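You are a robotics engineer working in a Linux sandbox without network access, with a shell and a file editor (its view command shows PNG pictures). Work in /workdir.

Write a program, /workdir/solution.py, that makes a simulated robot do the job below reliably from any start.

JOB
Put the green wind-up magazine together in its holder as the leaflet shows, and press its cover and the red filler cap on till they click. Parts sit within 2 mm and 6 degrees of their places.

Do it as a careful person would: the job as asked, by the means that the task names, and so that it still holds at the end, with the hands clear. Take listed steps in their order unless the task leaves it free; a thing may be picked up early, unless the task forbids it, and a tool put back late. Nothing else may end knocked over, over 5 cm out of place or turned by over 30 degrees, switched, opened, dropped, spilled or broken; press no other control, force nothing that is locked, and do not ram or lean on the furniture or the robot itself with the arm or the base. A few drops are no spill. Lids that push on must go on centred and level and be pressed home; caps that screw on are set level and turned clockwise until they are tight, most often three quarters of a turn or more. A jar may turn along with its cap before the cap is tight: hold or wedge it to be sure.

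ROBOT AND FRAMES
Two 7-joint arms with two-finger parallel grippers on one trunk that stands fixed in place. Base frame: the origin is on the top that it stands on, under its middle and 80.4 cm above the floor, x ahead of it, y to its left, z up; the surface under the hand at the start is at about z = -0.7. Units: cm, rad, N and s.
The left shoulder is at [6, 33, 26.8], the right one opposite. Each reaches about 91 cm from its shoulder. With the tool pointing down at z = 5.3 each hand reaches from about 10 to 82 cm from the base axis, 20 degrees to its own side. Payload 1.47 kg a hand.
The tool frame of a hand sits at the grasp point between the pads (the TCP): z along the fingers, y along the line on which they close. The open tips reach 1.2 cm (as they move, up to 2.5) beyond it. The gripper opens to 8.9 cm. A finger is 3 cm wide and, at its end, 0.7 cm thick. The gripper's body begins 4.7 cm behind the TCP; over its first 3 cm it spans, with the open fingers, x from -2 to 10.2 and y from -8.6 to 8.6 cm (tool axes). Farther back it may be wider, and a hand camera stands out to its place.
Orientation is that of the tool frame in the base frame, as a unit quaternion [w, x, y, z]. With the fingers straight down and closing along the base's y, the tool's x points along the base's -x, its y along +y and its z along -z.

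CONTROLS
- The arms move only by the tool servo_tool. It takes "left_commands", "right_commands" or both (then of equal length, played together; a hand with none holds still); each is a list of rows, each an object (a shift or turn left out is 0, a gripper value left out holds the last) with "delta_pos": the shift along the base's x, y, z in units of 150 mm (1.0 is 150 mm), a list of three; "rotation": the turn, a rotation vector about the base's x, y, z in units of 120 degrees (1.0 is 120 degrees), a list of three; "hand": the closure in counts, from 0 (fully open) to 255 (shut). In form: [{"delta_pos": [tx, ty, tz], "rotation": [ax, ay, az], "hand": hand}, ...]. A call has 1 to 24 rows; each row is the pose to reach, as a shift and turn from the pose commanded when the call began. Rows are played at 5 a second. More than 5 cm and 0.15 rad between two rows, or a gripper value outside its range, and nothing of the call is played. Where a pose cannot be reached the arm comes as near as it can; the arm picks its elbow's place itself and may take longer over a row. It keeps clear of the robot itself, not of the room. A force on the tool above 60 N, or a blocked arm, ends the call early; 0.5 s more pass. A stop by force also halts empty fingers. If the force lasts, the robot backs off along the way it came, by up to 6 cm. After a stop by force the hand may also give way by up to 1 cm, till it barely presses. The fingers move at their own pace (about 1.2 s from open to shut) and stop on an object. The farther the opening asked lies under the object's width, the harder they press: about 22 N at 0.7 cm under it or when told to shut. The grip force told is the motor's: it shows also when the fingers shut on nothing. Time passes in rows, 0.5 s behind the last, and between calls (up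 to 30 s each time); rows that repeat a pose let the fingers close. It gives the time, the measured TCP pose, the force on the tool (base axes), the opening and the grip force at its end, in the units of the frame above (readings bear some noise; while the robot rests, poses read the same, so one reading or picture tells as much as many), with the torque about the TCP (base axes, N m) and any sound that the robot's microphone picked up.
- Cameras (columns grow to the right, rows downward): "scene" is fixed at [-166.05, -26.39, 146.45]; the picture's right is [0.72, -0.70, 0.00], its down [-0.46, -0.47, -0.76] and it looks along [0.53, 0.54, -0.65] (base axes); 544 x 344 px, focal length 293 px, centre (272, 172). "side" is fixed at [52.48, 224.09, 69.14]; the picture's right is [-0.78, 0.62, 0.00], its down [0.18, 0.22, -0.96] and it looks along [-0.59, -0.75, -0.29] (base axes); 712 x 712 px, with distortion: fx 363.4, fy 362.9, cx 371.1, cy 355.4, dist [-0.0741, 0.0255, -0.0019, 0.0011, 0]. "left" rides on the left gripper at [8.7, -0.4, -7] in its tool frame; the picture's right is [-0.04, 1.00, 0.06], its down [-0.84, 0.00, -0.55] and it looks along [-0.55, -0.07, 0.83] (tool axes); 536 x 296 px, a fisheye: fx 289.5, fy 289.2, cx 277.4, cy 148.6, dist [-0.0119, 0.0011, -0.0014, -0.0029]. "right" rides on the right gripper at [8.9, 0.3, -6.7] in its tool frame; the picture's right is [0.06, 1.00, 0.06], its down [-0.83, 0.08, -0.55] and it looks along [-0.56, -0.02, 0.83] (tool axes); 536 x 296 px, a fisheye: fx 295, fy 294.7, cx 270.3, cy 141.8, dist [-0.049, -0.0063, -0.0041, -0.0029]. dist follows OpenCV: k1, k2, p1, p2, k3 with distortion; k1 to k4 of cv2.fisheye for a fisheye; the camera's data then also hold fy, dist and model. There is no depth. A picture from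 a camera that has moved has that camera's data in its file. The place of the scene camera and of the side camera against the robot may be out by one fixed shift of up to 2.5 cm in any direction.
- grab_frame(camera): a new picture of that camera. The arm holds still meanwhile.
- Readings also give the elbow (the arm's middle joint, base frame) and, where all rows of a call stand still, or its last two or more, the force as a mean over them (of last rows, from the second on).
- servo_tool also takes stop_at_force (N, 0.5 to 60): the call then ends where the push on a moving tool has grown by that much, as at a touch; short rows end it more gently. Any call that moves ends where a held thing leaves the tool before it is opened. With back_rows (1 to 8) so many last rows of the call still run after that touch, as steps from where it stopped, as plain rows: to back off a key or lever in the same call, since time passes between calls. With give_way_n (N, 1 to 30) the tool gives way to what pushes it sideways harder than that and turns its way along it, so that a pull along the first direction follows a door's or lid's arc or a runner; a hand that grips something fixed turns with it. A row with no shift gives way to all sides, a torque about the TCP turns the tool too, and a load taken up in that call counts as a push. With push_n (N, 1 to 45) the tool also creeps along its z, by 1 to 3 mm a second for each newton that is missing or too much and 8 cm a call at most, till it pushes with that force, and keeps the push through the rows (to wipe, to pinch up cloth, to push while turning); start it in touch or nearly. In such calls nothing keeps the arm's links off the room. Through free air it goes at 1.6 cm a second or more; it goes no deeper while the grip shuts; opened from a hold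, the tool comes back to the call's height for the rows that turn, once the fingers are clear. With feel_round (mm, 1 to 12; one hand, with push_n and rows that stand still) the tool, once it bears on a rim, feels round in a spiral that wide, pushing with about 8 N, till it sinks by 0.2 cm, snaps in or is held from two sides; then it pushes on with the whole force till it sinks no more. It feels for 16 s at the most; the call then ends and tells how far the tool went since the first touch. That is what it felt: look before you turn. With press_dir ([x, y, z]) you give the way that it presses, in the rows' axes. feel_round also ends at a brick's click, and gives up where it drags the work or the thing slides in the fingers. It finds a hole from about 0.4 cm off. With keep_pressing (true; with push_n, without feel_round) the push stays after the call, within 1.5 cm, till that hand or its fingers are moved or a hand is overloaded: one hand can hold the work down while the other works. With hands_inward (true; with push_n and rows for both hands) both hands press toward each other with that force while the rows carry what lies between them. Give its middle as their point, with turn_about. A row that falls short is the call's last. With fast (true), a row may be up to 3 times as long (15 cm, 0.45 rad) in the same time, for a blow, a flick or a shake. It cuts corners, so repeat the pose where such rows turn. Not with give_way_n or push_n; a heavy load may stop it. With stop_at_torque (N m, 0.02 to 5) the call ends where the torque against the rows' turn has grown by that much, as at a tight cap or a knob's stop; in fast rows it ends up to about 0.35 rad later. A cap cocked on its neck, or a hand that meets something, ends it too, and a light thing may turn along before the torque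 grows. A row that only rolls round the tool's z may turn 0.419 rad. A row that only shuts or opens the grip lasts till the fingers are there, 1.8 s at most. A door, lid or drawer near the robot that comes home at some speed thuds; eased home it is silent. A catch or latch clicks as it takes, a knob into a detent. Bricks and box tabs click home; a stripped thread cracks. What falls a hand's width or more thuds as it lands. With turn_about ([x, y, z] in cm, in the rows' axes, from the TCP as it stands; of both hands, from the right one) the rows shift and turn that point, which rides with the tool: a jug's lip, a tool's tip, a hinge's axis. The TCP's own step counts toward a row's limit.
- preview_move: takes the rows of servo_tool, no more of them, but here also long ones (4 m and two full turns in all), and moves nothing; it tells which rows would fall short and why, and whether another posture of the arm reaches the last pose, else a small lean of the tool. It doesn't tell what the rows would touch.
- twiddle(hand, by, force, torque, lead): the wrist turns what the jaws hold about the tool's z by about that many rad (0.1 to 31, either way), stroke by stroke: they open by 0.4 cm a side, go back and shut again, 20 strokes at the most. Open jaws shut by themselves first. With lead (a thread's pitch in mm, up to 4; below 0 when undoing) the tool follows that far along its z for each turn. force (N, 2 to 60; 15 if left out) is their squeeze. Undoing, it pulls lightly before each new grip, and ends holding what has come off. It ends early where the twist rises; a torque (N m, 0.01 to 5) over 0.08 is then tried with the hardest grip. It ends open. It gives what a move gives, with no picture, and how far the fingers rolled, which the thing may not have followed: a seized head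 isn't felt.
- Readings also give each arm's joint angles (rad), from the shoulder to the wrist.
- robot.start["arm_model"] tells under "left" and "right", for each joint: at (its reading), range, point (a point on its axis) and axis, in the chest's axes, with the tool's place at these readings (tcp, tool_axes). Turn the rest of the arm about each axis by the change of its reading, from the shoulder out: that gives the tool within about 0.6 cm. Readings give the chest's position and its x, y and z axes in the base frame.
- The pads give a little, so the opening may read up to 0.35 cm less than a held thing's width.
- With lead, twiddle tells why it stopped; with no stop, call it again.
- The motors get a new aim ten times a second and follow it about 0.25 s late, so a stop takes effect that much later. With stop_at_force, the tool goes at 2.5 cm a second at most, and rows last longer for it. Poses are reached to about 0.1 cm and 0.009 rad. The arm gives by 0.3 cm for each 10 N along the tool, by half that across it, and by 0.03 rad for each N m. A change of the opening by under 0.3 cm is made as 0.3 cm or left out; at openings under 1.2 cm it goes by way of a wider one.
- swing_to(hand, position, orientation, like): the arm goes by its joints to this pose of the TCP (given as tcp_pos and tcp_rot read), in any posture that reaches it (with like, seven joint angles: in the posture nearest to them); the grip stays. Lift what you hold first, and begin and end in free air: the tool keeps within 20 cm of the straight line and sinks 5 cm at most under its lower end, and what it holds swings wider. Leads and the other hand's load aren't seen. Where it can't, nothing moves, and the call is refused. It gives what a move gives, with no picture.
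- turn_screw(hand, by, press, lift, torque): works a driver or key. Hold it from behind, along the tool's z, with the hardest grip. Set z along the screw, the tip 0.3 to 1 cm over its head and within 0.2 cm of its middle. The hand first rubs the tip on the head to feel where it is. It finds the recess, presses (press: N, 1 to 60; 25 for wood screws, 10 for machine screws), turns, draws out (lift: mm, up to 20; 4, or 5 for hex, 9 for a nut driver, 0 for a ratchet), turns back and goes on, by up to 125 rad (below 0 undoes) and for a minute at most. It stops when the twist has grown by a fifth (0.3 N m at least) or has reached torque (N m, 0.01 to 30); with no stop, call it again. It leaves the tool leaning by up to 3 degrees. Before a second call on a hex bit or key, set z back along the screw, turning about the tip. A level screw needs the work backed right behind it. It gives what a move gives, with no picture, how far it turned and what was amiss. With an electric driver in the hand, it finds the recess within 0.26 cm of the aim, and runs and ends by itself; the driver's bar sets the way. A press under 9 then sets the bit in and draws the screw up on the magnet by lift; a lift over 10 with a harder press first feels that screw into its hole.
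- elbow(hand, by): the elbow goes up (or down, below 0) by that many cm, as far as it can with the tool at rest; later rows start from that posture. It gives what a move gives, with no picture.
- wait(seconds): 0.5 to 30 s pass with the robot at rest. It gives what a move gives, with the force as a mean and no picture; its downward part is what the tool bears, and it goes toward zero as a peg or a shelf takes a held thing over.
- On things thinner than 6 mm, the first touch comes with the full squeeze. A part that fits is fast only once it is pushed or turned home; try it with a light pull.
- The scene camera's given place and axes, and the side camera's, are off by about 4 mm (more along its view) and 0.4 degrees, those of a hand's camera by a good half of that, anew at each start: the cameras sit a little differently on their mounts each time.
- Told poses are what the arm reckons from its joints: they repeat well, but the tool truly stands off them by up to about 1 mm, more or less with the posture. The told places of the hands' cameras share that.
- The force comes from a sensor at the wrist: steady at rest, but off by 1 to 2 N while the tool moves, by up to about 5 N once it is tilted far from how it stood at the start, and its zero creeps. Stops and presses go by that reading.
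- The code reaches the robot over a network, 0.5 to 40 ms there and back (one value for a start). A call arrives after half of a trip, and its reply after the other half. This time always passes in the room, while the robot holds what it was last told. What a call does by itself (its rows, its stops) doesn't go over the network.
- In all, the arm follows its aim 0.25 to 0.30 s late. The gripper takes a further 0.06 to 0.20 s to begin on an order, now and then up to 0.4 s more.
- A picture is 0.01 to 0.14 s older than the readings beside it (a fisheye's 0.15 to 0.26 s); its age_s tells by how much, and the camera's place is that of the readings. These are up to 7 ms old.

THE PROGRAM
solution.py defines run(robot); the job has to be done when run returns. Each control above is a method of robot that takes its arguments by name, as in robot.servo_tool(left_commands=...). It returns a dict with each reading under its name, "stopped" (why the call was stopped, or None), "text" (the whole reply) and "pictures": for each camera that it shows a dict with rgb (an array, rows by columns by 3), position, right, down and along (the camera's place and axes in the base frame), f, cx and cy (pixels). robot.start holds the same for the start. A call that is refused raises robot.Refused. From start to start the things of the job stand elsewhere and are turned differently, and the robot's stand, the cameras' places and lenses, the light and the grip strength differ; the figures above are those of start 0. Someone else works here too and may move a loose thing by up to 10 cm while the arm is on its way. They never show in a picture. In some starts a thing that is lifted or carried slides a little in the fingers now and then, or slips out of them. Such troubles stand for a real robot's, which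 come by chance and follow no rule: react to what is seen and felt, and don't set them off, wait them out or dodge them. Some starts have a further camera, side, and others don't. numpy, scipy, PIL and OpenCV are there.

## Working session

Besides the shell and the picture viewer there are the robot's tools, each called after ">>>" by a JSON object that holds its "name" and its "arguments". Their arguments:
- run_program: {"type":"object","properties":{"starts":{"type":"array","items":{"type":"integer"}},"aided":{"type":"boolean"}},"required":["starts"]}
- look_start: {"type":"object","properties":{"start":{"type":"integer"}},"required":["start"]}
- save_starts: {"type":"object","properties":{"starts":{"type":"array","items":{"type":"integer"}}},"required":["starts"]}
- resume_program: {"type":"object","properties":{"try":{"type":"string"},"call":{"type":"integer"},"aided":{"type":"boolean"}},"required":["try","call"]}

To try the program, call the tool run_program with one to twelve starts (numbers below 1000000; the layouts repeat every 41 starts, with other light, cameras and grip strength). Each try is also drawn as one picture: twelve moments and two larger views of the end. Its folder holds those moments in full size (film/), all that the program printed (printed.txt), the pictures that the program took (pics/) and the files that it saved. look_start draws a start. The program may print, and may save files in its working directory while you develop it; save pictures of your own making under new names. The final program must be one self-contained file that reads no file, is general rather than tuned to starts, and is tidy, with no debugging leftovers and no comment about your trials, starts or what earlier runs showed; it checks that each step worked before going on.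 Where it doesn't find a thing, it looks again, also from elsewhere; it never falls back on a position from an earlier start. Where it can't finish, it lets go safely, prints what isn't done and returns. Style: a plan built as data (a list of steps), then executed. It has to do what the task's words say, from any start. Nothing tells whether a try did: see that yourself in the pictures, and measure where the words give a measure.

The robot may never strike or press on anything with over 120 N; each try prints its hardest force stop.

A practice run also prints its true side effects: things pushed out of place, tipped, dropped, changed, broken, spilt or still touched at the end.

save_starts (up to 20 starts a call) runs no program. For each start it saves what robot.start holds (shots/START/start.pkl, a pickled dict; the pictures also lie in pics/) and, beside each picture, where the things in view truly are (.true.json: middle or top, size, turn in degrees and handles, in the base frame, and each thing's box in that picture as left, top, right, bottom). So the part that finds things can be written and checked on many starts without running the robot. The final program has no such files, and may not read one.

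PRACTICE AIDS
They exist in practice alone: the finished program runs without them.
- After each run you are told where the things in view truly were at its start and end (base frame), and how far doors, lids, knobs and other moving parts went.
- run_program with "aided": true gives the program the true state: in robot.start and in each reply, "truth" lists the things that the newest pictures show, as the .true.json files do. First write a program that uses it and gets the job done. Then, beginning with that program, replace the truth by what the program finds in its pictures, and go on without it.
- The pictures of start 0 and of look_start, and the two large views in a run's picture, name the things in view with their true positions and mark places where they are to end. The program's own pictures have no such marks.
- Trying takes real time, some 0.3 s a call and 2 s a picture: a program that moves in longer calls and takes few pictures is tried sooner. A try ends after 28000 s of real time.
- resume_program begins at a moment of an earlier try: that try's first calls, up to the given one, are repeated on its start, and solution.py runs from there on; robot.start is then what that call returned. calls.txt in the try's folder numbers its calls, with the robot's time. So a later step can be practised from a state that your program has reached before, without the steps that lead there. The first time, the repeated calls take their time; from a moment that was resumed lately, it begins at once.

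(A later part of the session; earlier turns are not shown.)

```bash
cd /workdir; cat src/h_bench.py
```

```text
# ---------------------------------------------------------------- moving about and looking

NO_LOAD = np.zeros((0, 3))
SURVEY_HEIGHT = 46
ALL_ROUND = np.radians([0, 180, 25, -25, 155, -155, 55, -55, 125, -125, 90, -90])
# Corners of the zone round the holder that the arms may use: along the bench, and toward the wall behind it.
WORK_ZONE = np.array([(side * x, y, 0) for side in (-1, 1) for x, y in ((64, -58), (66, 0), (55, 26), (20, 33))])
# The plainest last, when the places of the others are taken.
PARTS = (COVER, TUBE, CAP, IDLER, WHEEL, FEED, DRUM, BALLAST)
# The hand leans over the magazine only where the arm is cramped: pitches, and the most room that each counts for.
LEANS = {0: np.inf, 0.12: 1.2, -0.12: 1.2, 0.22: 1.05, -0.22: 1.05, 0.35: 0.9, -0.35: 0.9}


def tips_on(point, axes):
    """The tool's pose with the shut fingers on the point; if they lean, with their lower corner."""
    corner = np.clip(-10 * axes[2, 0], -1.2, 1.2)
    return Pose(point + 0.25 * abs(axes[2, 0]) * UP - axes @ (corner, 0, tip_reach(0)), axes)


class Bench:
    """The two arms, of which one works while the other is parked, and what they know of the bench."""

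    def __init__(self, robot):
        readings = dict(robot.start)
        self.arms = [Arm(robot, side, readings) for side in ("right", "left")]
        self.space = Space(self.arms)
        self.working = None
        self.holder = self.shell = self.relief = None
        self.holder_for = {}  # the holder's state as each calibrated arm measures it
        self.too_far = None   # an arm that cannot look at the holder from enough sides to work in it
        self.overviews = []   # not yet taken into the relief
        self.refuted = []     # sightings that a close look did not bear out
        self.upset = set()    # shapes that may have toppled or been lifted out of place
        self.surveys = self.setbacks = 0
        self.loose, self.fitted = {}, {}

    @property
    def things(self):
        return [self.holder, self.shell, *self.loose.values(), *self.fitted.values()]

    @property
    def level(self):
        """The height of the bench top, on which the robot stands too."""
        return self.holder.world(-PLATE * UP)[2] if self.holder else -0.5

    def ground(self, pose):
        """The height of the bench or the holder under the pose."""
        return self.holder.state[Z] if self.holder.covers(pose.position, -1) else self.level

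    def others(self, shape):
        return [thing for thing in self.things if thing.shape is not shape]

    def travel(self, arm, goal, load=NO_LOAD, least=-1.0):
        """Takes the hand to the goal; False if there is no way with that much room."""
        if self.working is not arm and not self.withdraw():
            return False
        room, stops = self.space.route(arm, goal, load)
        if room < least and self.working and self.get_clear(arm, load):
            room, stops = self.space.route(arm, goal, load)
        if room >= least:
            self.working = arm
            if all(arm.swing(pose, joints) for pose, joints in stops):
                return True
            arm.refused.append(goal.position)
        arm.barred.append(goal)
        return False

    def withdraw(self, least=-1.0):
        """Takes the working arm back to where it was parked; False if there is no way with that much room."""
        arm = self.working
        if arm:
            goal = arm.chain(arm.parking)[2]
            arm.barred = [pose for pose in arm.barred if pose.apart(goal) > 2]
            if self.travel(arm, goal, least=least):
                self.working = None
        return not self.working

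    def retreat(self, arm, distance):
        """Draws the hand straight up, or back along its fingers if that leaves more room."""
        ways = arm.aim.shifted(distance * UP), arm.aim.backed_off(distance)
        arm.slide(max(ways, key=lambda pose: min(1.0, self.space.room_at(arm, [pose], arm.opening))), 2.0)

    def get_clear(self, arm, load):
        """Takes the hand out of a tight spot or an awkward lean; False if it is in neither."""
        tight = self.space.room(arm, [arm.joints], arm.opening) < 1
        awkward = arm.aim.axes[2, 2] > -0.8 and not len(load)
        if tight:
            self.retreat(arm, 5)
        if awkward:
            arm.straighten()
        return tight or awkward

    def lift_bars(self):
        """Lets the arms try those poses again that they have failed to reach."""
        for arm in self.arms:
            arm.barred, arm.refused = [], []

    def park(self, arm, work):
        """Moves the arm high up, away from the place of work and as far to its own side as it may go."""
        side, places = np.sign(arm.shoulder[1]), []
        for radius, outward, twist in product((26, 33, 40), np.linspace(-0.6, 1.5, 8), (-2, 0, 2)):
            pose = arm.from_polar(radius, side * outward, 56, twist, 0)
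            if self.space.room_at(arm, [pose], FULL_OPENING) >= AMPLE:
                merit = np.hypot(*(pose.position - work)[:2]) + 10 * outward - abs(twist - arm.polar(arm.aim)[3])
                places.append((merit, pose))
        for _, pose in sorted(places, key=lambda place: -place[0])[:12]:
            if self.travel(arm, pose, least=0):
                break
        arm.parking, self.working = arm.joints, None

    def choose(self, offers, arms=()):
        """Of `offers(arm)`, each (room, choice), the first with ample room or else the roomiest, with its arm.

        The working arm is preferred.
        """
        best = -np.inf, None, None
        for arm in sorted(arms or self.arms, key=lambda arm: arm is not self.working):
            handicap = 0.2 * abs(best[0]) if best[1] else 0.0
            for room, choice in offers(arm):
                if min(room, AMPLE) > best[0] + handicap:
                    best, handicap = (room, arm, choice), 0.01
                if best[0] >= AMPLE:
                    return best
        return best

    def view(self, target, distances, slants, headings):
        """A picture of the target from the first of these places that leaves room, or None."""
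        def offers(arm):
            for distance, heading in product(distances, headings):
                pose = arm.looking_at(target, distance, heading, slant)
                if self.space.sight_gap(arm, pose, target) > 1.5:
                    yield self.space.room_at(arm, [pose], FULL_OPENING, NO_LOAD), pose

        for slant in slants:
            for _ in range(3):
                room, arm, pose = self.choose(offers)
                if room < 1:
                    break
                if self.travel(arm, pose):
                    arm.set_opening(FULL_OPENING)
                    return Overview(arm.look(), np.vstack([MAST, *[each.silhouette(each.joints) for each in self.arms]]))
        return None

    def overview(self, spot, heading, distances=(SURVEY_HEIGHT,)):
        """Adds a picture from above the spot, if possible with the hand at that heading; None if out of reach."""
        overview = self.view(np.r_[spot[:2], self.level], distances, (0, 0.25, 0.5), heading + ALL_ROUND)
        if overview:
            self.overviews.append(overview)
        return overview

    def find_holder(self):
        """Searches the bench ahead, and trusts a sighting from right above, or one that an earlier picture bears out."""
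        ahead, sighted = np.array([24.0, 6.0, 0.0]), []
        for arm in self.arms:
            arm.rise(TALLEST + 8, 3.0)
            arm.parking = arm.joints
        self.park(self.arms[1], ahead)
        for offset in ((0, 0, 0), (0, 24, 0), (0, -18, 0), (12, 8, 0), (-8, 0, 0), (4, 42, 0), (0, 14, 0)):
            spot = ahead + offset
            for _ in range(3):
                overview = self.overview(spot, np.pi + 1.5 * self.setbacks, (SURVEY_HEIGHT, 55))
                holder = overview and overview.spot_holder(self.level)
                if not holder:
                    break
                expected = any(np.linalg.norm(holder.position - place) < 9 for place in [spot, *sighted])
                if expected and support([overview.view], holder, [in_holder(holder)]) > FAIR:
                    self.holder, self.shell = holder, in_holder(holder)
                    return
                spot = holder.position
                sighted.append(spot)
        raise Trouble("the holder with the green shell was not found")

    def make_room(self):
        zone = WORK_ZONE * np.sign(self.holder.pose.axes[0, 1])
        self.space.allow(np.c_[self.holder.pose.world(zone), np.zeros(len(zone))])
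        for arm in sorted(self.arms, key=lambda arm: arm is not self.working):
            self.park(arm, self.holder.position)

    def unseen_spots(self):
        """Spots round the holder that none of the overviews shows, those amid the largest patch first."""
        grid = ground_grid((0, 0), 36, 2, 0).reshape(-1, 3)
        spots = self.holder.pose.at_height(self.level + 1).world(grid[(np.hypot(*grid.T[:2]) < 35) & (abs(grid[:, 1]) < 21)])
        spots = spots[~np.any([overview.shows(spots) for overview in self.overviews], axis=0)]
        spots = [spot for spot in spots if gap_between(beads(spot, spot, 0, 1), self.space.posts) > 2]
        return sorted(spots, key=lambda spot: -np.sum(np.linalg.norm(spots - spot, axis=1) < 7))

    def survey(self):
        """Finds the loose parts and what else stands round the holder. Each survey looks from other places."""
        aside = COMPASS[19 * self.surveys % len(COMPASS)] * 7 * bool(self.surveys)
        heading = self.holder.state[YAW] + np.pi / 2 + self.surveys
        for spot in ((0, -12), (26, -8), (24, 13), (0, 13), (-26, 13), (-28, -8)):
            self.overview(self.holder.pose.world(np.r_[spot + aside, 0]), heading)
        if not self.overviews:
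            raise Trouble("no hand can look at the bench")
        for _ in range(4):
            any(self.overview(spot, heading, (SURVEY_HEIGHT, 36)) for spot in self.unseen_spots()[2::5])
        if not self.surveys:
            calibrate([overview.view for overview in self.overviews], self.holder,
                      self.holder.free(1, X, Y, Z) + self.holder.free(0.05, YAW, SCALE))
            self.relief = Relief(self.holder, self.space.feet)
        # Every third survey starts afresh, in case one part has been taken for another.
        self.loose = {shape: part for shape, part in self.loose.items() if part.merit > CLEAR and self.surveys % 3}
        for shape in PARTS:
            if shape not in self.fitted and shape not in self.loose:
                self.recognise(shape, self.holder.position, 45, FAINT)
        self.carve()
        self.surveys += 1

    def times_refuted(self, shape, place):
        return sum(wrong.shape is shape and np.linalg.norm(wrong.position - place) < 1.5 for wrong in self.refuted)

    def recognise(self, shape, centre, radius, needed):
        """Notes where the part lies on the bench, if the overviews show it with the needed merit; gives the merit."""
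        def doubt(place):
            if np.linalg.norm(place - centre) > radius:
                return 1.0
            towering = self.surveys > 0 and self.space.height_at(place) > 15
            # The corners of the arms' foot plates look like the weight.
            on_plate = shape is BALLAST and np.all(abs(place[:2] - self.space.feet[1:]) < (8.5, 7), axis=1).any()
            return 0.25 * sum([towering, on_plate, self.times_refuted(shape, place)])

        last = self.loose.pop(shape, Thing(shape, centre))
        like = Thing(shape, last.pose.at_height(self.level).position, last.state[YAW], self.holder.size, last.merit)
        merit, part = find_part(self.overviews, like, self.others(shape), doubt)
        if merit > needed:
            self.loose[shape], part.merit = part, merit
        return merit

    def keep_track(self, sought):
        """Notes it if the overviews show that someone has moved one of the other loose parts."""
        for shape, part in list(self.loose.items()):
            if shape not in (sought, SHELL) and any(overview.shows(part.middle[None]) for overview in self.overviews):
                self.recognise(shape, part.position, 11, FAIR)
                if shape not in self.loose or np.linalg.norm(self.loose[shape].position - part.position) < 1:
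                    self.loose[shape] = part

    def carve(self):
        kit = [self.holder, *[part for part in self.loose.values() if part.merit > CLEAR]]
        while self.overviews:
            self.relief.carve(self.overviews.pop(), self.level, kit)
        self.space.set_relief(self.relief.heights(), self.level)

    def perched(self, pose):
        return pose.position[2] > self.level + 0.3 or pose.axes[2, 2] < 0.995

    def locate(self, shape):
        """Finds the part afresh near its last known place; a lost one by a new survey, or else on the holder."""
        needed = FAIR
        if shape not in self.loose:
            self.survey()
            needed = FAINT
        last, merit = self.loose.get(shape, Thing(shape, self.holder.position, self.holder.state[YAW], self.holder.size)), 0.0
        heading = self.holder.state[YAW] + np.pi / 2 + self.setbacks * np.pi
        for quarter, distances in ((0, (30, 38, SURVEY_HEIGHT)), (np.pi / 2, (38, SURVEY_HEIGHT))):
            if (merit < CLEAR or shape in self.upset) and self.overview(last.position, heading + quarter, distances):
                merit = self.recognise(shape, last.position, 15, needed)
        latest = self.overviews[-1:]
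        likely = last.merit > CLEAR or needed == FAINT  # else a new survey is worth more than a closer look
        if shape in self.upset or (merit < FAIR and likely) or (merit < CLEAR and self.holder.covers(last.position, 4)):
            self.examine(self.loose[shape] if merit > CLEAR else last, FAIR if shape in self.upset else CLEAR)
        if shape in self.loose:
            self.keep_track(shape)
        self.carve()
        if shape not in self.loose:
            if needed == FAINT:
                self.refuted.clear()
            raise Trouble(f"the {shape.name} was not found")
        if shape.turns == 1 and not self.perched(self.loose[shape].pose):
            self.orient(self.loose[shape], latest)
        return self.loose[shape]

    def look_round(self, target):
        """Close pictures of the target from three sides."""
        sides = self.holder.state[YAW] + self.setbacks + np.array([1.2, 3.3, 5.1])
        return list(filter(None, (self.view(target, (20, 27), (0.5, 0.25), side + ALL_ROUND[[0, 2, 3, 6, 7]]) for side in sides)))

    def locate_shell(self):
        last = self.loose.get(SHELL, self.shell)
        last = last.moved_to(last.pose.at_height(self.ground(last.pose)))
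        shell = shell_near([overview.view for overview in self.look_round(last.position)], last)
        if shell.merit < FAIR:
            raise Trouble("the shell was not found")
        return shell

    def examine(self, last, needed):
        """Looks closely for a part that may have toppled, or may lie on the holder or in the magazine."""
        def merit(part):
            return part.merit - 0.01 * np.linalg.norm(part.middle - last.middle) - 0.25 * self.times_refuted(part.shape, part.position)

        overviews, part = list(self.overviews), last
        for _ in range(2):
            target = part.middle
            overviews += self.look_round(target)
            part = max(possible_lies(overviews, last, self.holder, self.others(last.shape)), key=merit, default=None)
            if not part or np.linalg.norm(part.middle - target) < 5:
                break
        if part and merit(part) > needed:
            self.loose[last.shape] = part

    def orient(self, part, overviews):
        """Tells the part's two ends apart, with the help of a picture from its side."""
        side = self.view(part.position + UP, (19, 26, 34), (0.55, 0.3), part.state[YAW] + np.pi / 2 + ALL_ROUND)
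        views = [overview.view for overview in [*overviews, side] if overview]
        self.loose[part.shape] = right_way_round(views, part, self.others(part.shape))

    def free_places(self, part, angles=ALL_ROUND):
        """The part at places on the bench near the holder where it has 2.5 cm to spare all round, the nearest first."""
        spots = [self.holder.pose.world(np.array([x, y, 0.0])) for x, y in product(range(-21, 22, 7), (-14, -10, 0, 10, 14))]
        others = np.vstack([self.space.posts, *[other.spheres() for other in self.others(part.shape)]])
        for spot in sorted(spots, key=lambda spot: np.linalg.norm(spot - part.position)):
            if any(other.covers(spot) for other in self.others(part.shape)):
                continue
            for angle in angles:
                there = part.moved_to(Pose(spot, self.holder.pose.axes).at_height(self.level).turned(angle))
                if gap_between(there.spheres(), others) > 2.5 and self.space.above_relief(there.spheres() + (0, 0, 3, 0)) > 2.9:
                    yield there

    def hover(self, arm, points, angles=ALL_ROUND):
        """Takes the finger tips to 3 cm over the first of the points at which there is room; gives that point."""
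        def offers(arm):
            headings = sorted(self.holder.state[YAW] + angles, key=lambda heading: -np.sum(tool_axes(heading) * arm.aim.axes))
            for (pitch, worth), point, heading in product(LEANS.items(), points, headings):
                poses = [tips_on(point + height * UP, tool_axes(heading, pitch)) for height in (3, 0)]
                yield min(worth, self.space.room_at(arm, poses, arm.opening)), (point, poses[0])

        for _ in range(3):
            _, _, choice = self.choose(offers, [arm])
            if choice and self.travel(arm, choice[1]):
                return choice[0]
        raise Trouble(f"the {arm.side} hand found no way to the holder")

    def touch(self, arm, point, tolerance):
        """Lowers the shut fingers onto the point; gives how much higher than that they met something."""
        goal = tips_on(point, arm.aim.axes)
        arm.slide(goal.shifted(2.2 * UP))
        arm.set_opening(0)
        return arm.lower(goal, tolerance, tolerance)

    def feel(self, arm, points):
        """How much higher one of the points is felt than it was seen."""
        point = self.hover(arm, points)
        higher = self.touch(arm, point, 0.8)
        arm.rise(point[2] + 7)
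        if not -0.7 < higher < 0.4 + 0.1 * min(self.setbacks, 3):
            raise Trouble("the work was not felt at the height at which it was seen")
        return higher

    def calibration_views(self, arm):
        """Pictures of the holder from far and from near, in directions that differ as much as there is room for."""
        def roomy(distance, slants):
            poses = [arm.looking_at(self.holder.position, distance, heading, slant)
                     for heading, slant in product(np.radians(np.arange(0, 360, 20)), slants)]
            return [pose for pose in poses if self.space.room_at(arm, [pose], FULL_OPENING, NO_LOAD) >= 2]

        near = roomy(19, (-0.05, 0.55))
        if len(near) < 8:
            near += roomy(27, (0.55, 0.8))
        chosen = near[:1]
        while len(chosen) < min(6, len(near)):
            chosen.append(max(near, key=lambda pose: min(
                np.linalg.norm((pose.axes - other.axes) * [[1], [1], [2.5]]) for other in chosen)))
        chosen.sort(key=lambda pose: arm.polar(pose)[3])
        chosen[:0] = sorted(roomy(38, (0, 0.3)), key=lambda pose: arm.polar(pose)[3])[:1]
        arm.set_opening(FULL_OPENING)
        return [arm.look() for pose in chosen if self.travel(arm, pose, least=1.0)]

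    def calibrate(self, arm):
        """Measures the holder, and the mounting of the arm's camera: the ground plan by sight and heights by touch."""
        if arm in self.holder_for:
            self.holder.state[:] = self.holder_for[arm]
            return
        views, around, first = self.calibration_views(arm), self.things[2:], not self.holder_for
        holder = self.holder.moved_to(self.holder.pose)
        plan = holder.free(1, X, Y) + holder.free(0.05, YAW) + holder.free(0.05, SCALE) * first
        heights = holder.free(1, Z) + holder.free(0.05, STRETCH) * first
        if len(views) < 3 or calibrate(views, holder, plan + heights, around) < 0.25:
            self.too_far = arm
            raise Trouble(f"the {arm.side} camera could not be calibrated on the holder")
        if first and support(views, in_holder(holder), around) < support(
                views, in_holder(holder.moved_to(holder.pose.turned(np.pi))), around):
            holder.state[YAW] += np.pi
        self.holder.state[:] = holder.state
        spots = [there.position for there in self.free_places(Thing(FINGER_TIPS, holder.position), [0])]
        higher = self.feel(arm, np.roll(spots, -self.setbacks, axis=0))
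        if first:
            pins = holder.world(np.c_[PINS, np.full(len(PINS), PIN_TOP)])
            holder.state[STRETCH] += (self.feel(arm, pins[[1, 0]]) - higher) / (PIN_TOP + PLATE)
        holder.state[Z] = self.level + higher + PLATE * holder.state[STRETCH]
        calibrate(views, holder, plan, around)
        self.holder.state[:] = self.holder_for[arm] = holder.state
```

```bash
cd /workdir; cat src/g_find.py
```

```text
# ---------------------------------------------------------------- finding things

OPPONENTS = np.array([[1, -1, 0], [0, 1, -1], [1 / 3, 1 / 3, 1 / 3]], np.float32).T
FAINT, FAIR, CLEAR = 0.12, 0.3, 0.42  # merits of a sighting


def ground_grid(centre, half, cell, height):
    """Points of a level square, x along the first index."""
    steps = np.arange(-half, half + cell / 2, cell)
    return np.stack(np.meshgrid(centre[0] + steps, centre[1] + steps, [height], indexing="ij"), -1)[:, :, 0]


def frame_kernel(yaw, cell, outer, inner=(0, 0)):
    """Averages over a turned rectangle, less an inner one; both are given by their half sides."""
    points = np.abs(ground_grid((0, 0), cell * np.ceil(np.hypot(*outer) / cell), cell, 0) @ turn(yaw * UP))[..., :2]
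    inside = np.all(points < outer, axis=-1) & ~np.all(points < inner, axis=-1)
    return (inside / inside.sum()).astype(np.float32)


def outline_score(field, outline, yaw, scale):
    """At each cell, how well an edge field shows the outline, turned and scaled to cells."""
    points, along = (outline[:, :2] @ turn(-yaw * UP))[..., :2].swapaxes(0, 1)
    cells = np.round(points * scale).astype(int)
    half = np.abs(cells).max()
    kernel = np.zeros((2 * half + 1, 2 * half + 1, 2), np.float32)
    np.add.at(kernel, tuple(cells.T + half), across_field(along[:, ::-1]) / len(cells))
    return sum(cv2.filter2D(field[..., k], -1, kernel[..., k], borderType=cv2.BORDER_CONSTANT) for k in (0, 1))


def off_colour(colours, shape):
    return np.abs(colours - colours.clip(*np.array(shape.colour).T)) @ (2, 1.5, 1)


def in_holder(holder):
    shell = Thing(SHELL, holder.position)
    shell.state = holder.state
    return shell


class Overview:
    """A view from high above the bench, with the pixels that show the bare top."""
    SPAN = 36  # how far to either side of the camera it is searched

    def __init__(self, view, robot_spheres):
        self.view = view
        view.blot_out(robot_spheres)
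        colours = np.log(cv2.GaussianBlur(view.image, (0, 0), 1.2) + 0.1)
        slope = np.linalg.norm(np.gradient(colours, axis=(0, 1)), axis=(0, 3))
        smooth = ndimage.binary_erosion(slope < 0.025 + 2.5 * np.percentile(slope, 25), iterations=2, border_value=1)
        lit = smooth & (view.image.mean(2) > 0.25)
        middle = lit & (view.open > 0)
        middle[:, :120] = middle[:, -120:] = False
        colours = cv2.GaussianBlur(np.log(view.image + 0.03) @ OPPONENTS, (0, 0), 2.3)
        self.colour = np.median(colours[middle if middle.any() else ...].reshape(-1, 3), axis=0)
        self.chroma = np.linalg.norm((colours - self.colour)[..., :2], axis=2)
        patches = ndimage.label(lit & (self.chroma < 0.15))[0]
        areas = np.bincount(patches.ravel(), weights=patches.ravel() > 0)
        self.bare = ndimage.binary_dilation(areas[patches] > 0.2 * areas.max(), iterations=3).astype(np.uint8)

    def shows(self, points):
        return self.view.sees(points) & np.all(abs(points - self.view.eye)[:, :2] < self.SPAN - 3, axis=1)

    def colours_at(self, points):
        """Log red/green, green/blue and brightness, less those of the bench."""
        return np.log(sample(cv2.blur(self.view.image, (5, 5)), self.view.project(points)) + 0.03) @ OPPONENTS - self.colour

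    def from_above(self, height, cell):
        """A level grid under the camera, and on it: what is seen, colours, edges and the share of bare bench near by."""
        grid = ground_grid(self.view.eye, self.SPAN, cell, height)
        pixels, seen = self.view.project(grid), self.view.sees(grid)
        image = sample(self.view.image, pixels)
        field = cv2.GaussianBlur(edge_field(image, seen if seen.any() else ...), (0, 0), 0.6) * seen[..., None]
        bare, weight = (cv2.blur(mask.astype(np.float32), (36, 36))
                        for mask in (sample(self.bare, pixels) * seen, seen))
        return grid, seen, np.log(image + 0.03) @ OPPONENTS - self.colour, field, bare / (weight + 1e-3)

    def spot_holder(self, level):
        """Looks for a green oblong in a frame of wood."""
        cell = 0.4
        grid, seen, colours, _, _ = self.from_above(level + 1.2, cell)
        red, yellow = colours[..., 0].clip(-0.3, 0.35) * seen, (colours @ (0.3, 1, 0)).clip(0, 0.3) * seen
        best, holder = 0.11, None
        for yaw in np.radians(np.arange(-180, 0, 3)):
            inside, frame = frame_kernel(yaw, cell, (8.3, 2.8)), frame_kernel(yaw, cell, (10.6, 4.4), (8.7, 3.1))
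            outside = frame_kernel(yaw, cell, (12.5, 6.2), (11.3, 5.0))
            score = np.minimum(cv2.filter2D(red, -1, frame) - cv2.filter2D(red, -1, inside),
                               1.5 * (cv2.filter2D(yellow, -1, inside) - cv2.filter2D(yellow, -1, outside)))
            score *= cv2.filter2D(yellow, -1, frame) > 0.14
            if score.max() > best:
                best, holder = score.max(), Thing(HOLDER, grid.reshape(-1, 3)[score.argmax()] - 0.3 * UP, yaw)
        if holder:
            fit([self.view], [holder, in_holder(holder)], holder.free(2, X, Y) + holder.free(0.1, YAW, SCALE),
                (8, 6, 4, 3), tinted=True)
        return holder

    def spot_part(self, like):
        """The best few places that show the outline and colour of a part which lies as high as `like`."""
        shape, body = like.shape, like.shape.solids[0]
        cell = 0.4 if shape is COVER else 0.2
        solids = shape.solids[:2] if shape.turns == ROUND else [body]
        yaws = [0.0] if shape.turns == ROUND else np.arange(0, np.pi, 1.5 * cell / body.high[0])
        scores = 0
        for solid in solids[::-1]:
            grid, seen, colours, field, bare = self.from_above(round(like.world(solid.high)[2], 1), cell)
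            outline = solid.edges(500 * UP, 0.5 * cell)
            scores += np.array([outline_score(field, outline, yaw, like.state[SCALE] / cell) for yaw in yaws])
        colours = cv2.GaussianBlur(colours, (0, 0), 0.5 * body.high[1] / cell)
        setting = bare.clip(0, 0.35) - 0.35 - off_colour(colours, shape)
        merit = (scores.max(0) / len(solids) + setting) * seen
        peaks = np.argwhere((merit == ndimage.maximum_filter(merit, 15)) & (merit > 0.15))
        return [(merit[i, j], setting[i, j],
                 Thing(shape, np.r_[grid[i, j, :2], like.state[Z]], yaws[scores[:, i, j].argmax()], like.size))
                for i, j in sorted(peaks, key=lambda peak: -merit[tuple(peak)])[:12]]


def find_part(overviews, like, others, doubt):
    """The part at the place, not taken by another thing, that the pictures bear out best, with its merit.

    `doubt(place)` counts against a place; from 1 on it rules the place out. If `like` was clearly seen, its place is favoured.
    """
    spots = sorted((spot for overview in overviews for spot in overview.spot_part(like)), key=lambda spot: -spot[0])
    if like.merit > CLEAR:
        spots.insert(0, (like.merit, 0.15, like))
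    tried = []
    for _, setting, part in spots:
        if len(tried) >= (10 if any(merit > CLEAR for merit, _ in tried) else 40):
            break
        if doubt(part.position) >= 1 or any(other.covers(part.position) for other in others):
            continue
        if any(np.linalg.norm(part.position - thing.position) < 0.35 for _, thing in tried if thing is not like):
            continue
        supports = []
        for view in (overview.view for overview in overviews):
            if view.sees(part.position[None] + UP).all():
                trial = part.moved_to(part.pose)
                measure([view], trial, others, (3, 2, 1.5))
                supports.append(support([view], trial, others))
        supports = sorted(supports)[len(supports) // 3:]
        tried.append((setting - doubt(part.position) + sum(supports) / (len(supports) + 0.25), part))
    return max(tried, key=lambda entry: entry[0], default=(0.0, None))


def likely_middles(overviews, shape, middles, around):
    """Those middles at which most pictures show the part's colour and no bare bench, in small clusters."""
    votes = np.zeros(len(middles))
    for overview in overviews:
        view = overview.view
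        wrong = (off_colour(overview.colours_at(middles), shape) > 0.45) | (sample(overview.bare, view.project(middles)) > 0)
        hidden = np.any([other.hides(middles, view.eye, 0.3) for other in around], axis=0)
        votes += np.where(wrong, -1.5, 1) * (view.sees(middles) & ~hidden)
    middles = middles[votes > 0]
    tiles = middles[:, :2] // 5
    return [middles[(tiles == tile).all(1)] for tile in np.unique(tiles, axis=0)]


def lies_among(views, like, middles, tilt, level):
    """The part at that tilt in each heading, at that of the close-set middles which suits it best; each with a score.

    With a `level`, it rests at that height.
    """
    shape, centre = like.shape, middles.mean(0)
    shifts = [view.project(middles) - view.project(centre) for view in views]
    count = 1 if shape.turns == ROUND and not tilt % np.pi else int(10 + 7 * max(solid.high[0] for solid in shape.solids))
    for heading in 2 * np.pi * np.arange(count) / count:
        part = like.moved_to(Pose(centre, turn(heading * UP) @ turn([tilt, 0, 0])))
        part.state[:3] += centre - part.middle
        if level is not None:
            part.state[Z] += level - part.underside()
        scores = 0
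        for view, shift in zip(views, shifts):
            edges = part.edges(view.eye, 2 * shape.spacing)
            pixels, across = view.trace(part, edges[~part.hides(part.world(edges[:, 0]), view.eye)])
            scores += np.tensordot(sample(view.crisp_field, pixels + shift[:, None]), across) / len(pixels)
        part.state[:3] += middles[scores.argmax()] - centre
        yield scores.max(), part


def fitted_lie(overviews, part, around, on_bench):
    """The part, fitted to the pictures and given its merit."""
    unknowns = part.free(0.3, X, Y) + part.free(0.2, YAW) * (part.shape.turns < ROUND or 0.1 < part.tilt < 3)
    unknowns += part.free(0.04, Z) if on_bench else part.free(0.3, Z) + part.free(0.2, ROLL, NOD)
    part.merit = fit([overview.view for overview in overviews], [part], unknowns, (6, 4, 3, 2, 1.5), around)
    part.merit -= 0.4 * np.median([off_colour(overview.colours_at(part.middle), part.shape) for overview in overviews])
    return part


def fitted_lies(overviews, like, middles, tilts, around, level=None):
    """For each tilt, the part in its likeliest few poses near these middles."""
    views, clusters = [overview.view for overview in overviews], likely_middles(overviews, like.shape, middles, around)
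    for tilt in tilts:
        guesses = [guess for cluster in clusters for guess in lies_among(views, like, cluster, tilt, level)]
        for _, part in sorted(guesses, key=lambda guess: -guess[0])[:5]:
            yield fitted_lie(overviews, part, around, level is not None)


def possible_lies(overviews, like, holder, around):
    """The ways in which the part may lie near where `like` is, on the bench or on the holder; each with its merit."""
    shape, level = like.shape, holder.world(-PLATE * UP)[2]
    if overviews and like.merit and like.tilt < 0.1:
        unmoved = like.moved_to(like.pose.at_height(level))
        measure([overview.view for overview in overviews], unmoved, around)
        yield fitted_lie(overviews, unmoved, around, True)
    flat = ground_grid(like.position, 13, 0.25, level + 0.9).reshape(-1, 3)
    yield from fitted_lies(overviews, like, flat, shape.tilts, around, level)
    raised = np.vstack([ground_grid(like.position, 11, 0.35, level + z).reshape(-1, 3) for z in np.arange(1.1, 5, 0.35)])
    raised = raised[np.all(abs(holder.local(raised)[:, :2]) < HOLDER.solids[0].high[:2] + 1.5, axis=1)]
    tilts = np.pi / 6 * (np.arange(-1, 2) if shape is COVER else np.arange(12 if shape.turns == 1 else 7))
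    for part in fitted_lies(overviews, like, raised, tilts, around):
        part.merit -= 0.05 + max(0, level - 0.15 - part.underside())
        yield part


def shell_near(views, last):
    """The shell in the pose near that of `last` which the pictures bear out best, with its merit."""
    trials = [last.moved_to(Pose(last.world(np.array([0, aside, 0.3])), last.pose.axes).turned(angle))
              for aside, angle in product((-2.4, -1.2, 0, 1.2, 2.4), (-0.2, 0, 0.2))]
    for trial in trials:
        fit(views, [trial], trial.free(1, X, Y) + trial.free(0.2, YAW), (20, 14, 10, 7), tinted=True)
    trials.append(last.moved_to(last.pose))
    for trial in trials:
        trial.merit = fit(views, [trial], trial.free(0.3, X, Y, Z) + trial.free(0.1, YAW, ROLL, NOD), (6, 4, 3, 2, 1.5))
    return max(trials, key=lambda trial: trial.merit)


def right_way_round(views, part, around):
    """The part as it is or turned end for end, whichever the pictures bear out better."""
    def merit(trial):
        total = 0.0
        for view in views:
            measure([view], trial, around)
            total += support([view], trial, around)
        return total

    return max((part.moved_to(part.pose.turned(angle)) for angle in (0, np.pi)), key=merit)


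def calibrate(views, holder, unknowns, around=()):
    """Fits those unknowns of the holder together with the errors in the cameras' mountings."""
    things = [holder, in_holder(holder)]
    for error in {id(view.mount_error): view.mount_error for view in views}.values():
        unknowns = unknowns + [(error, index, 0.2 if index < 3 else 0.004) for index in range(6)]
    fit(views, things, unknowns, (14, 10, 7, 5, 3, 2), around, tinted=True)
    return fit(views, things, unknowns, (3, 2, 2, 1.5, 1.5), around)


class Relief:
    """What else stands round the holder: space through which the bench or the kit has been seen is empty."""

    def __init__(self, holder, feet):
        ground = np.indices((*GRID_SHAPE[:2], 1))[..., 0].transpose(1, 2, 0) + GRID_CORNER
        self.near = np.all(np.abs(holder.pose.local(ground)) < (62, 40, 50), axis=-1)
        self.ground, self.from_foot = ground[self.near], np.abs(ground[:, :, None, :2] - feet).max(3).min(2)
        self.seen, self.empty, self.pale = np.zeros((3, *self.near.shape, TALLEST + 1), np.uint16)

    def carve(self, overview, level, kit):
        view, bare = overview.view, overview.bare.copy()
        for thing in kit:
            outline = thing.world(thing.edges(view.eye, 1.0)[:, 0])
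            if view.sees(outline).any():
                outline = cv2.convexHull(view.project(outline).astype(np.int32))
                cv2.polylines(cv2.fillConvexPoly(bare, outline, 1), [outline], True, 1, 10)
        for layer in range(TALLEST + 1):
            points = self.ground + (level + layer) * UP
            visible, pixels = view.sees(points), view.project(points)
            self.seen[self.near, layer] += visible
            self.empty[self.near, layer] += visible * sample(bare, pixels, cv2.INTER_NEAREST)
            self.pale[self.near, layer] += visible & (sample(overview.chroma, pixels) < 0.3)

    def heights(self):
        """Leaves out the robot's own feet, and the ground near them that it hides from every view."""
        solid, tops = self.empty == 0, np.arange(1, TALLEST + 2)
        standing = np.logical_and.accumulate(solid, axis=2).sum(2)
        standing[(self.from_foot < 22) & (self.seen[..., 0] == 0)] = 0
        # Of a clear bottle only the coloured cap shows, which seems to float and is narrower than the bottle.
        caps = ndimage.binary_opening(solid & (self.seen > 1) & (self.pale == 0) & (tops < 19), np.ones((2, 2, 2)))
        caps = (caps * tops).max(2)
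        bottles = ndimage.grey_dilation(caps * (caps > standing + 5), 5)
        return ndimage.grey_opening(np.max([standing, caps, bottles], axis=0) * (self.from_foot > 9), 2)
```

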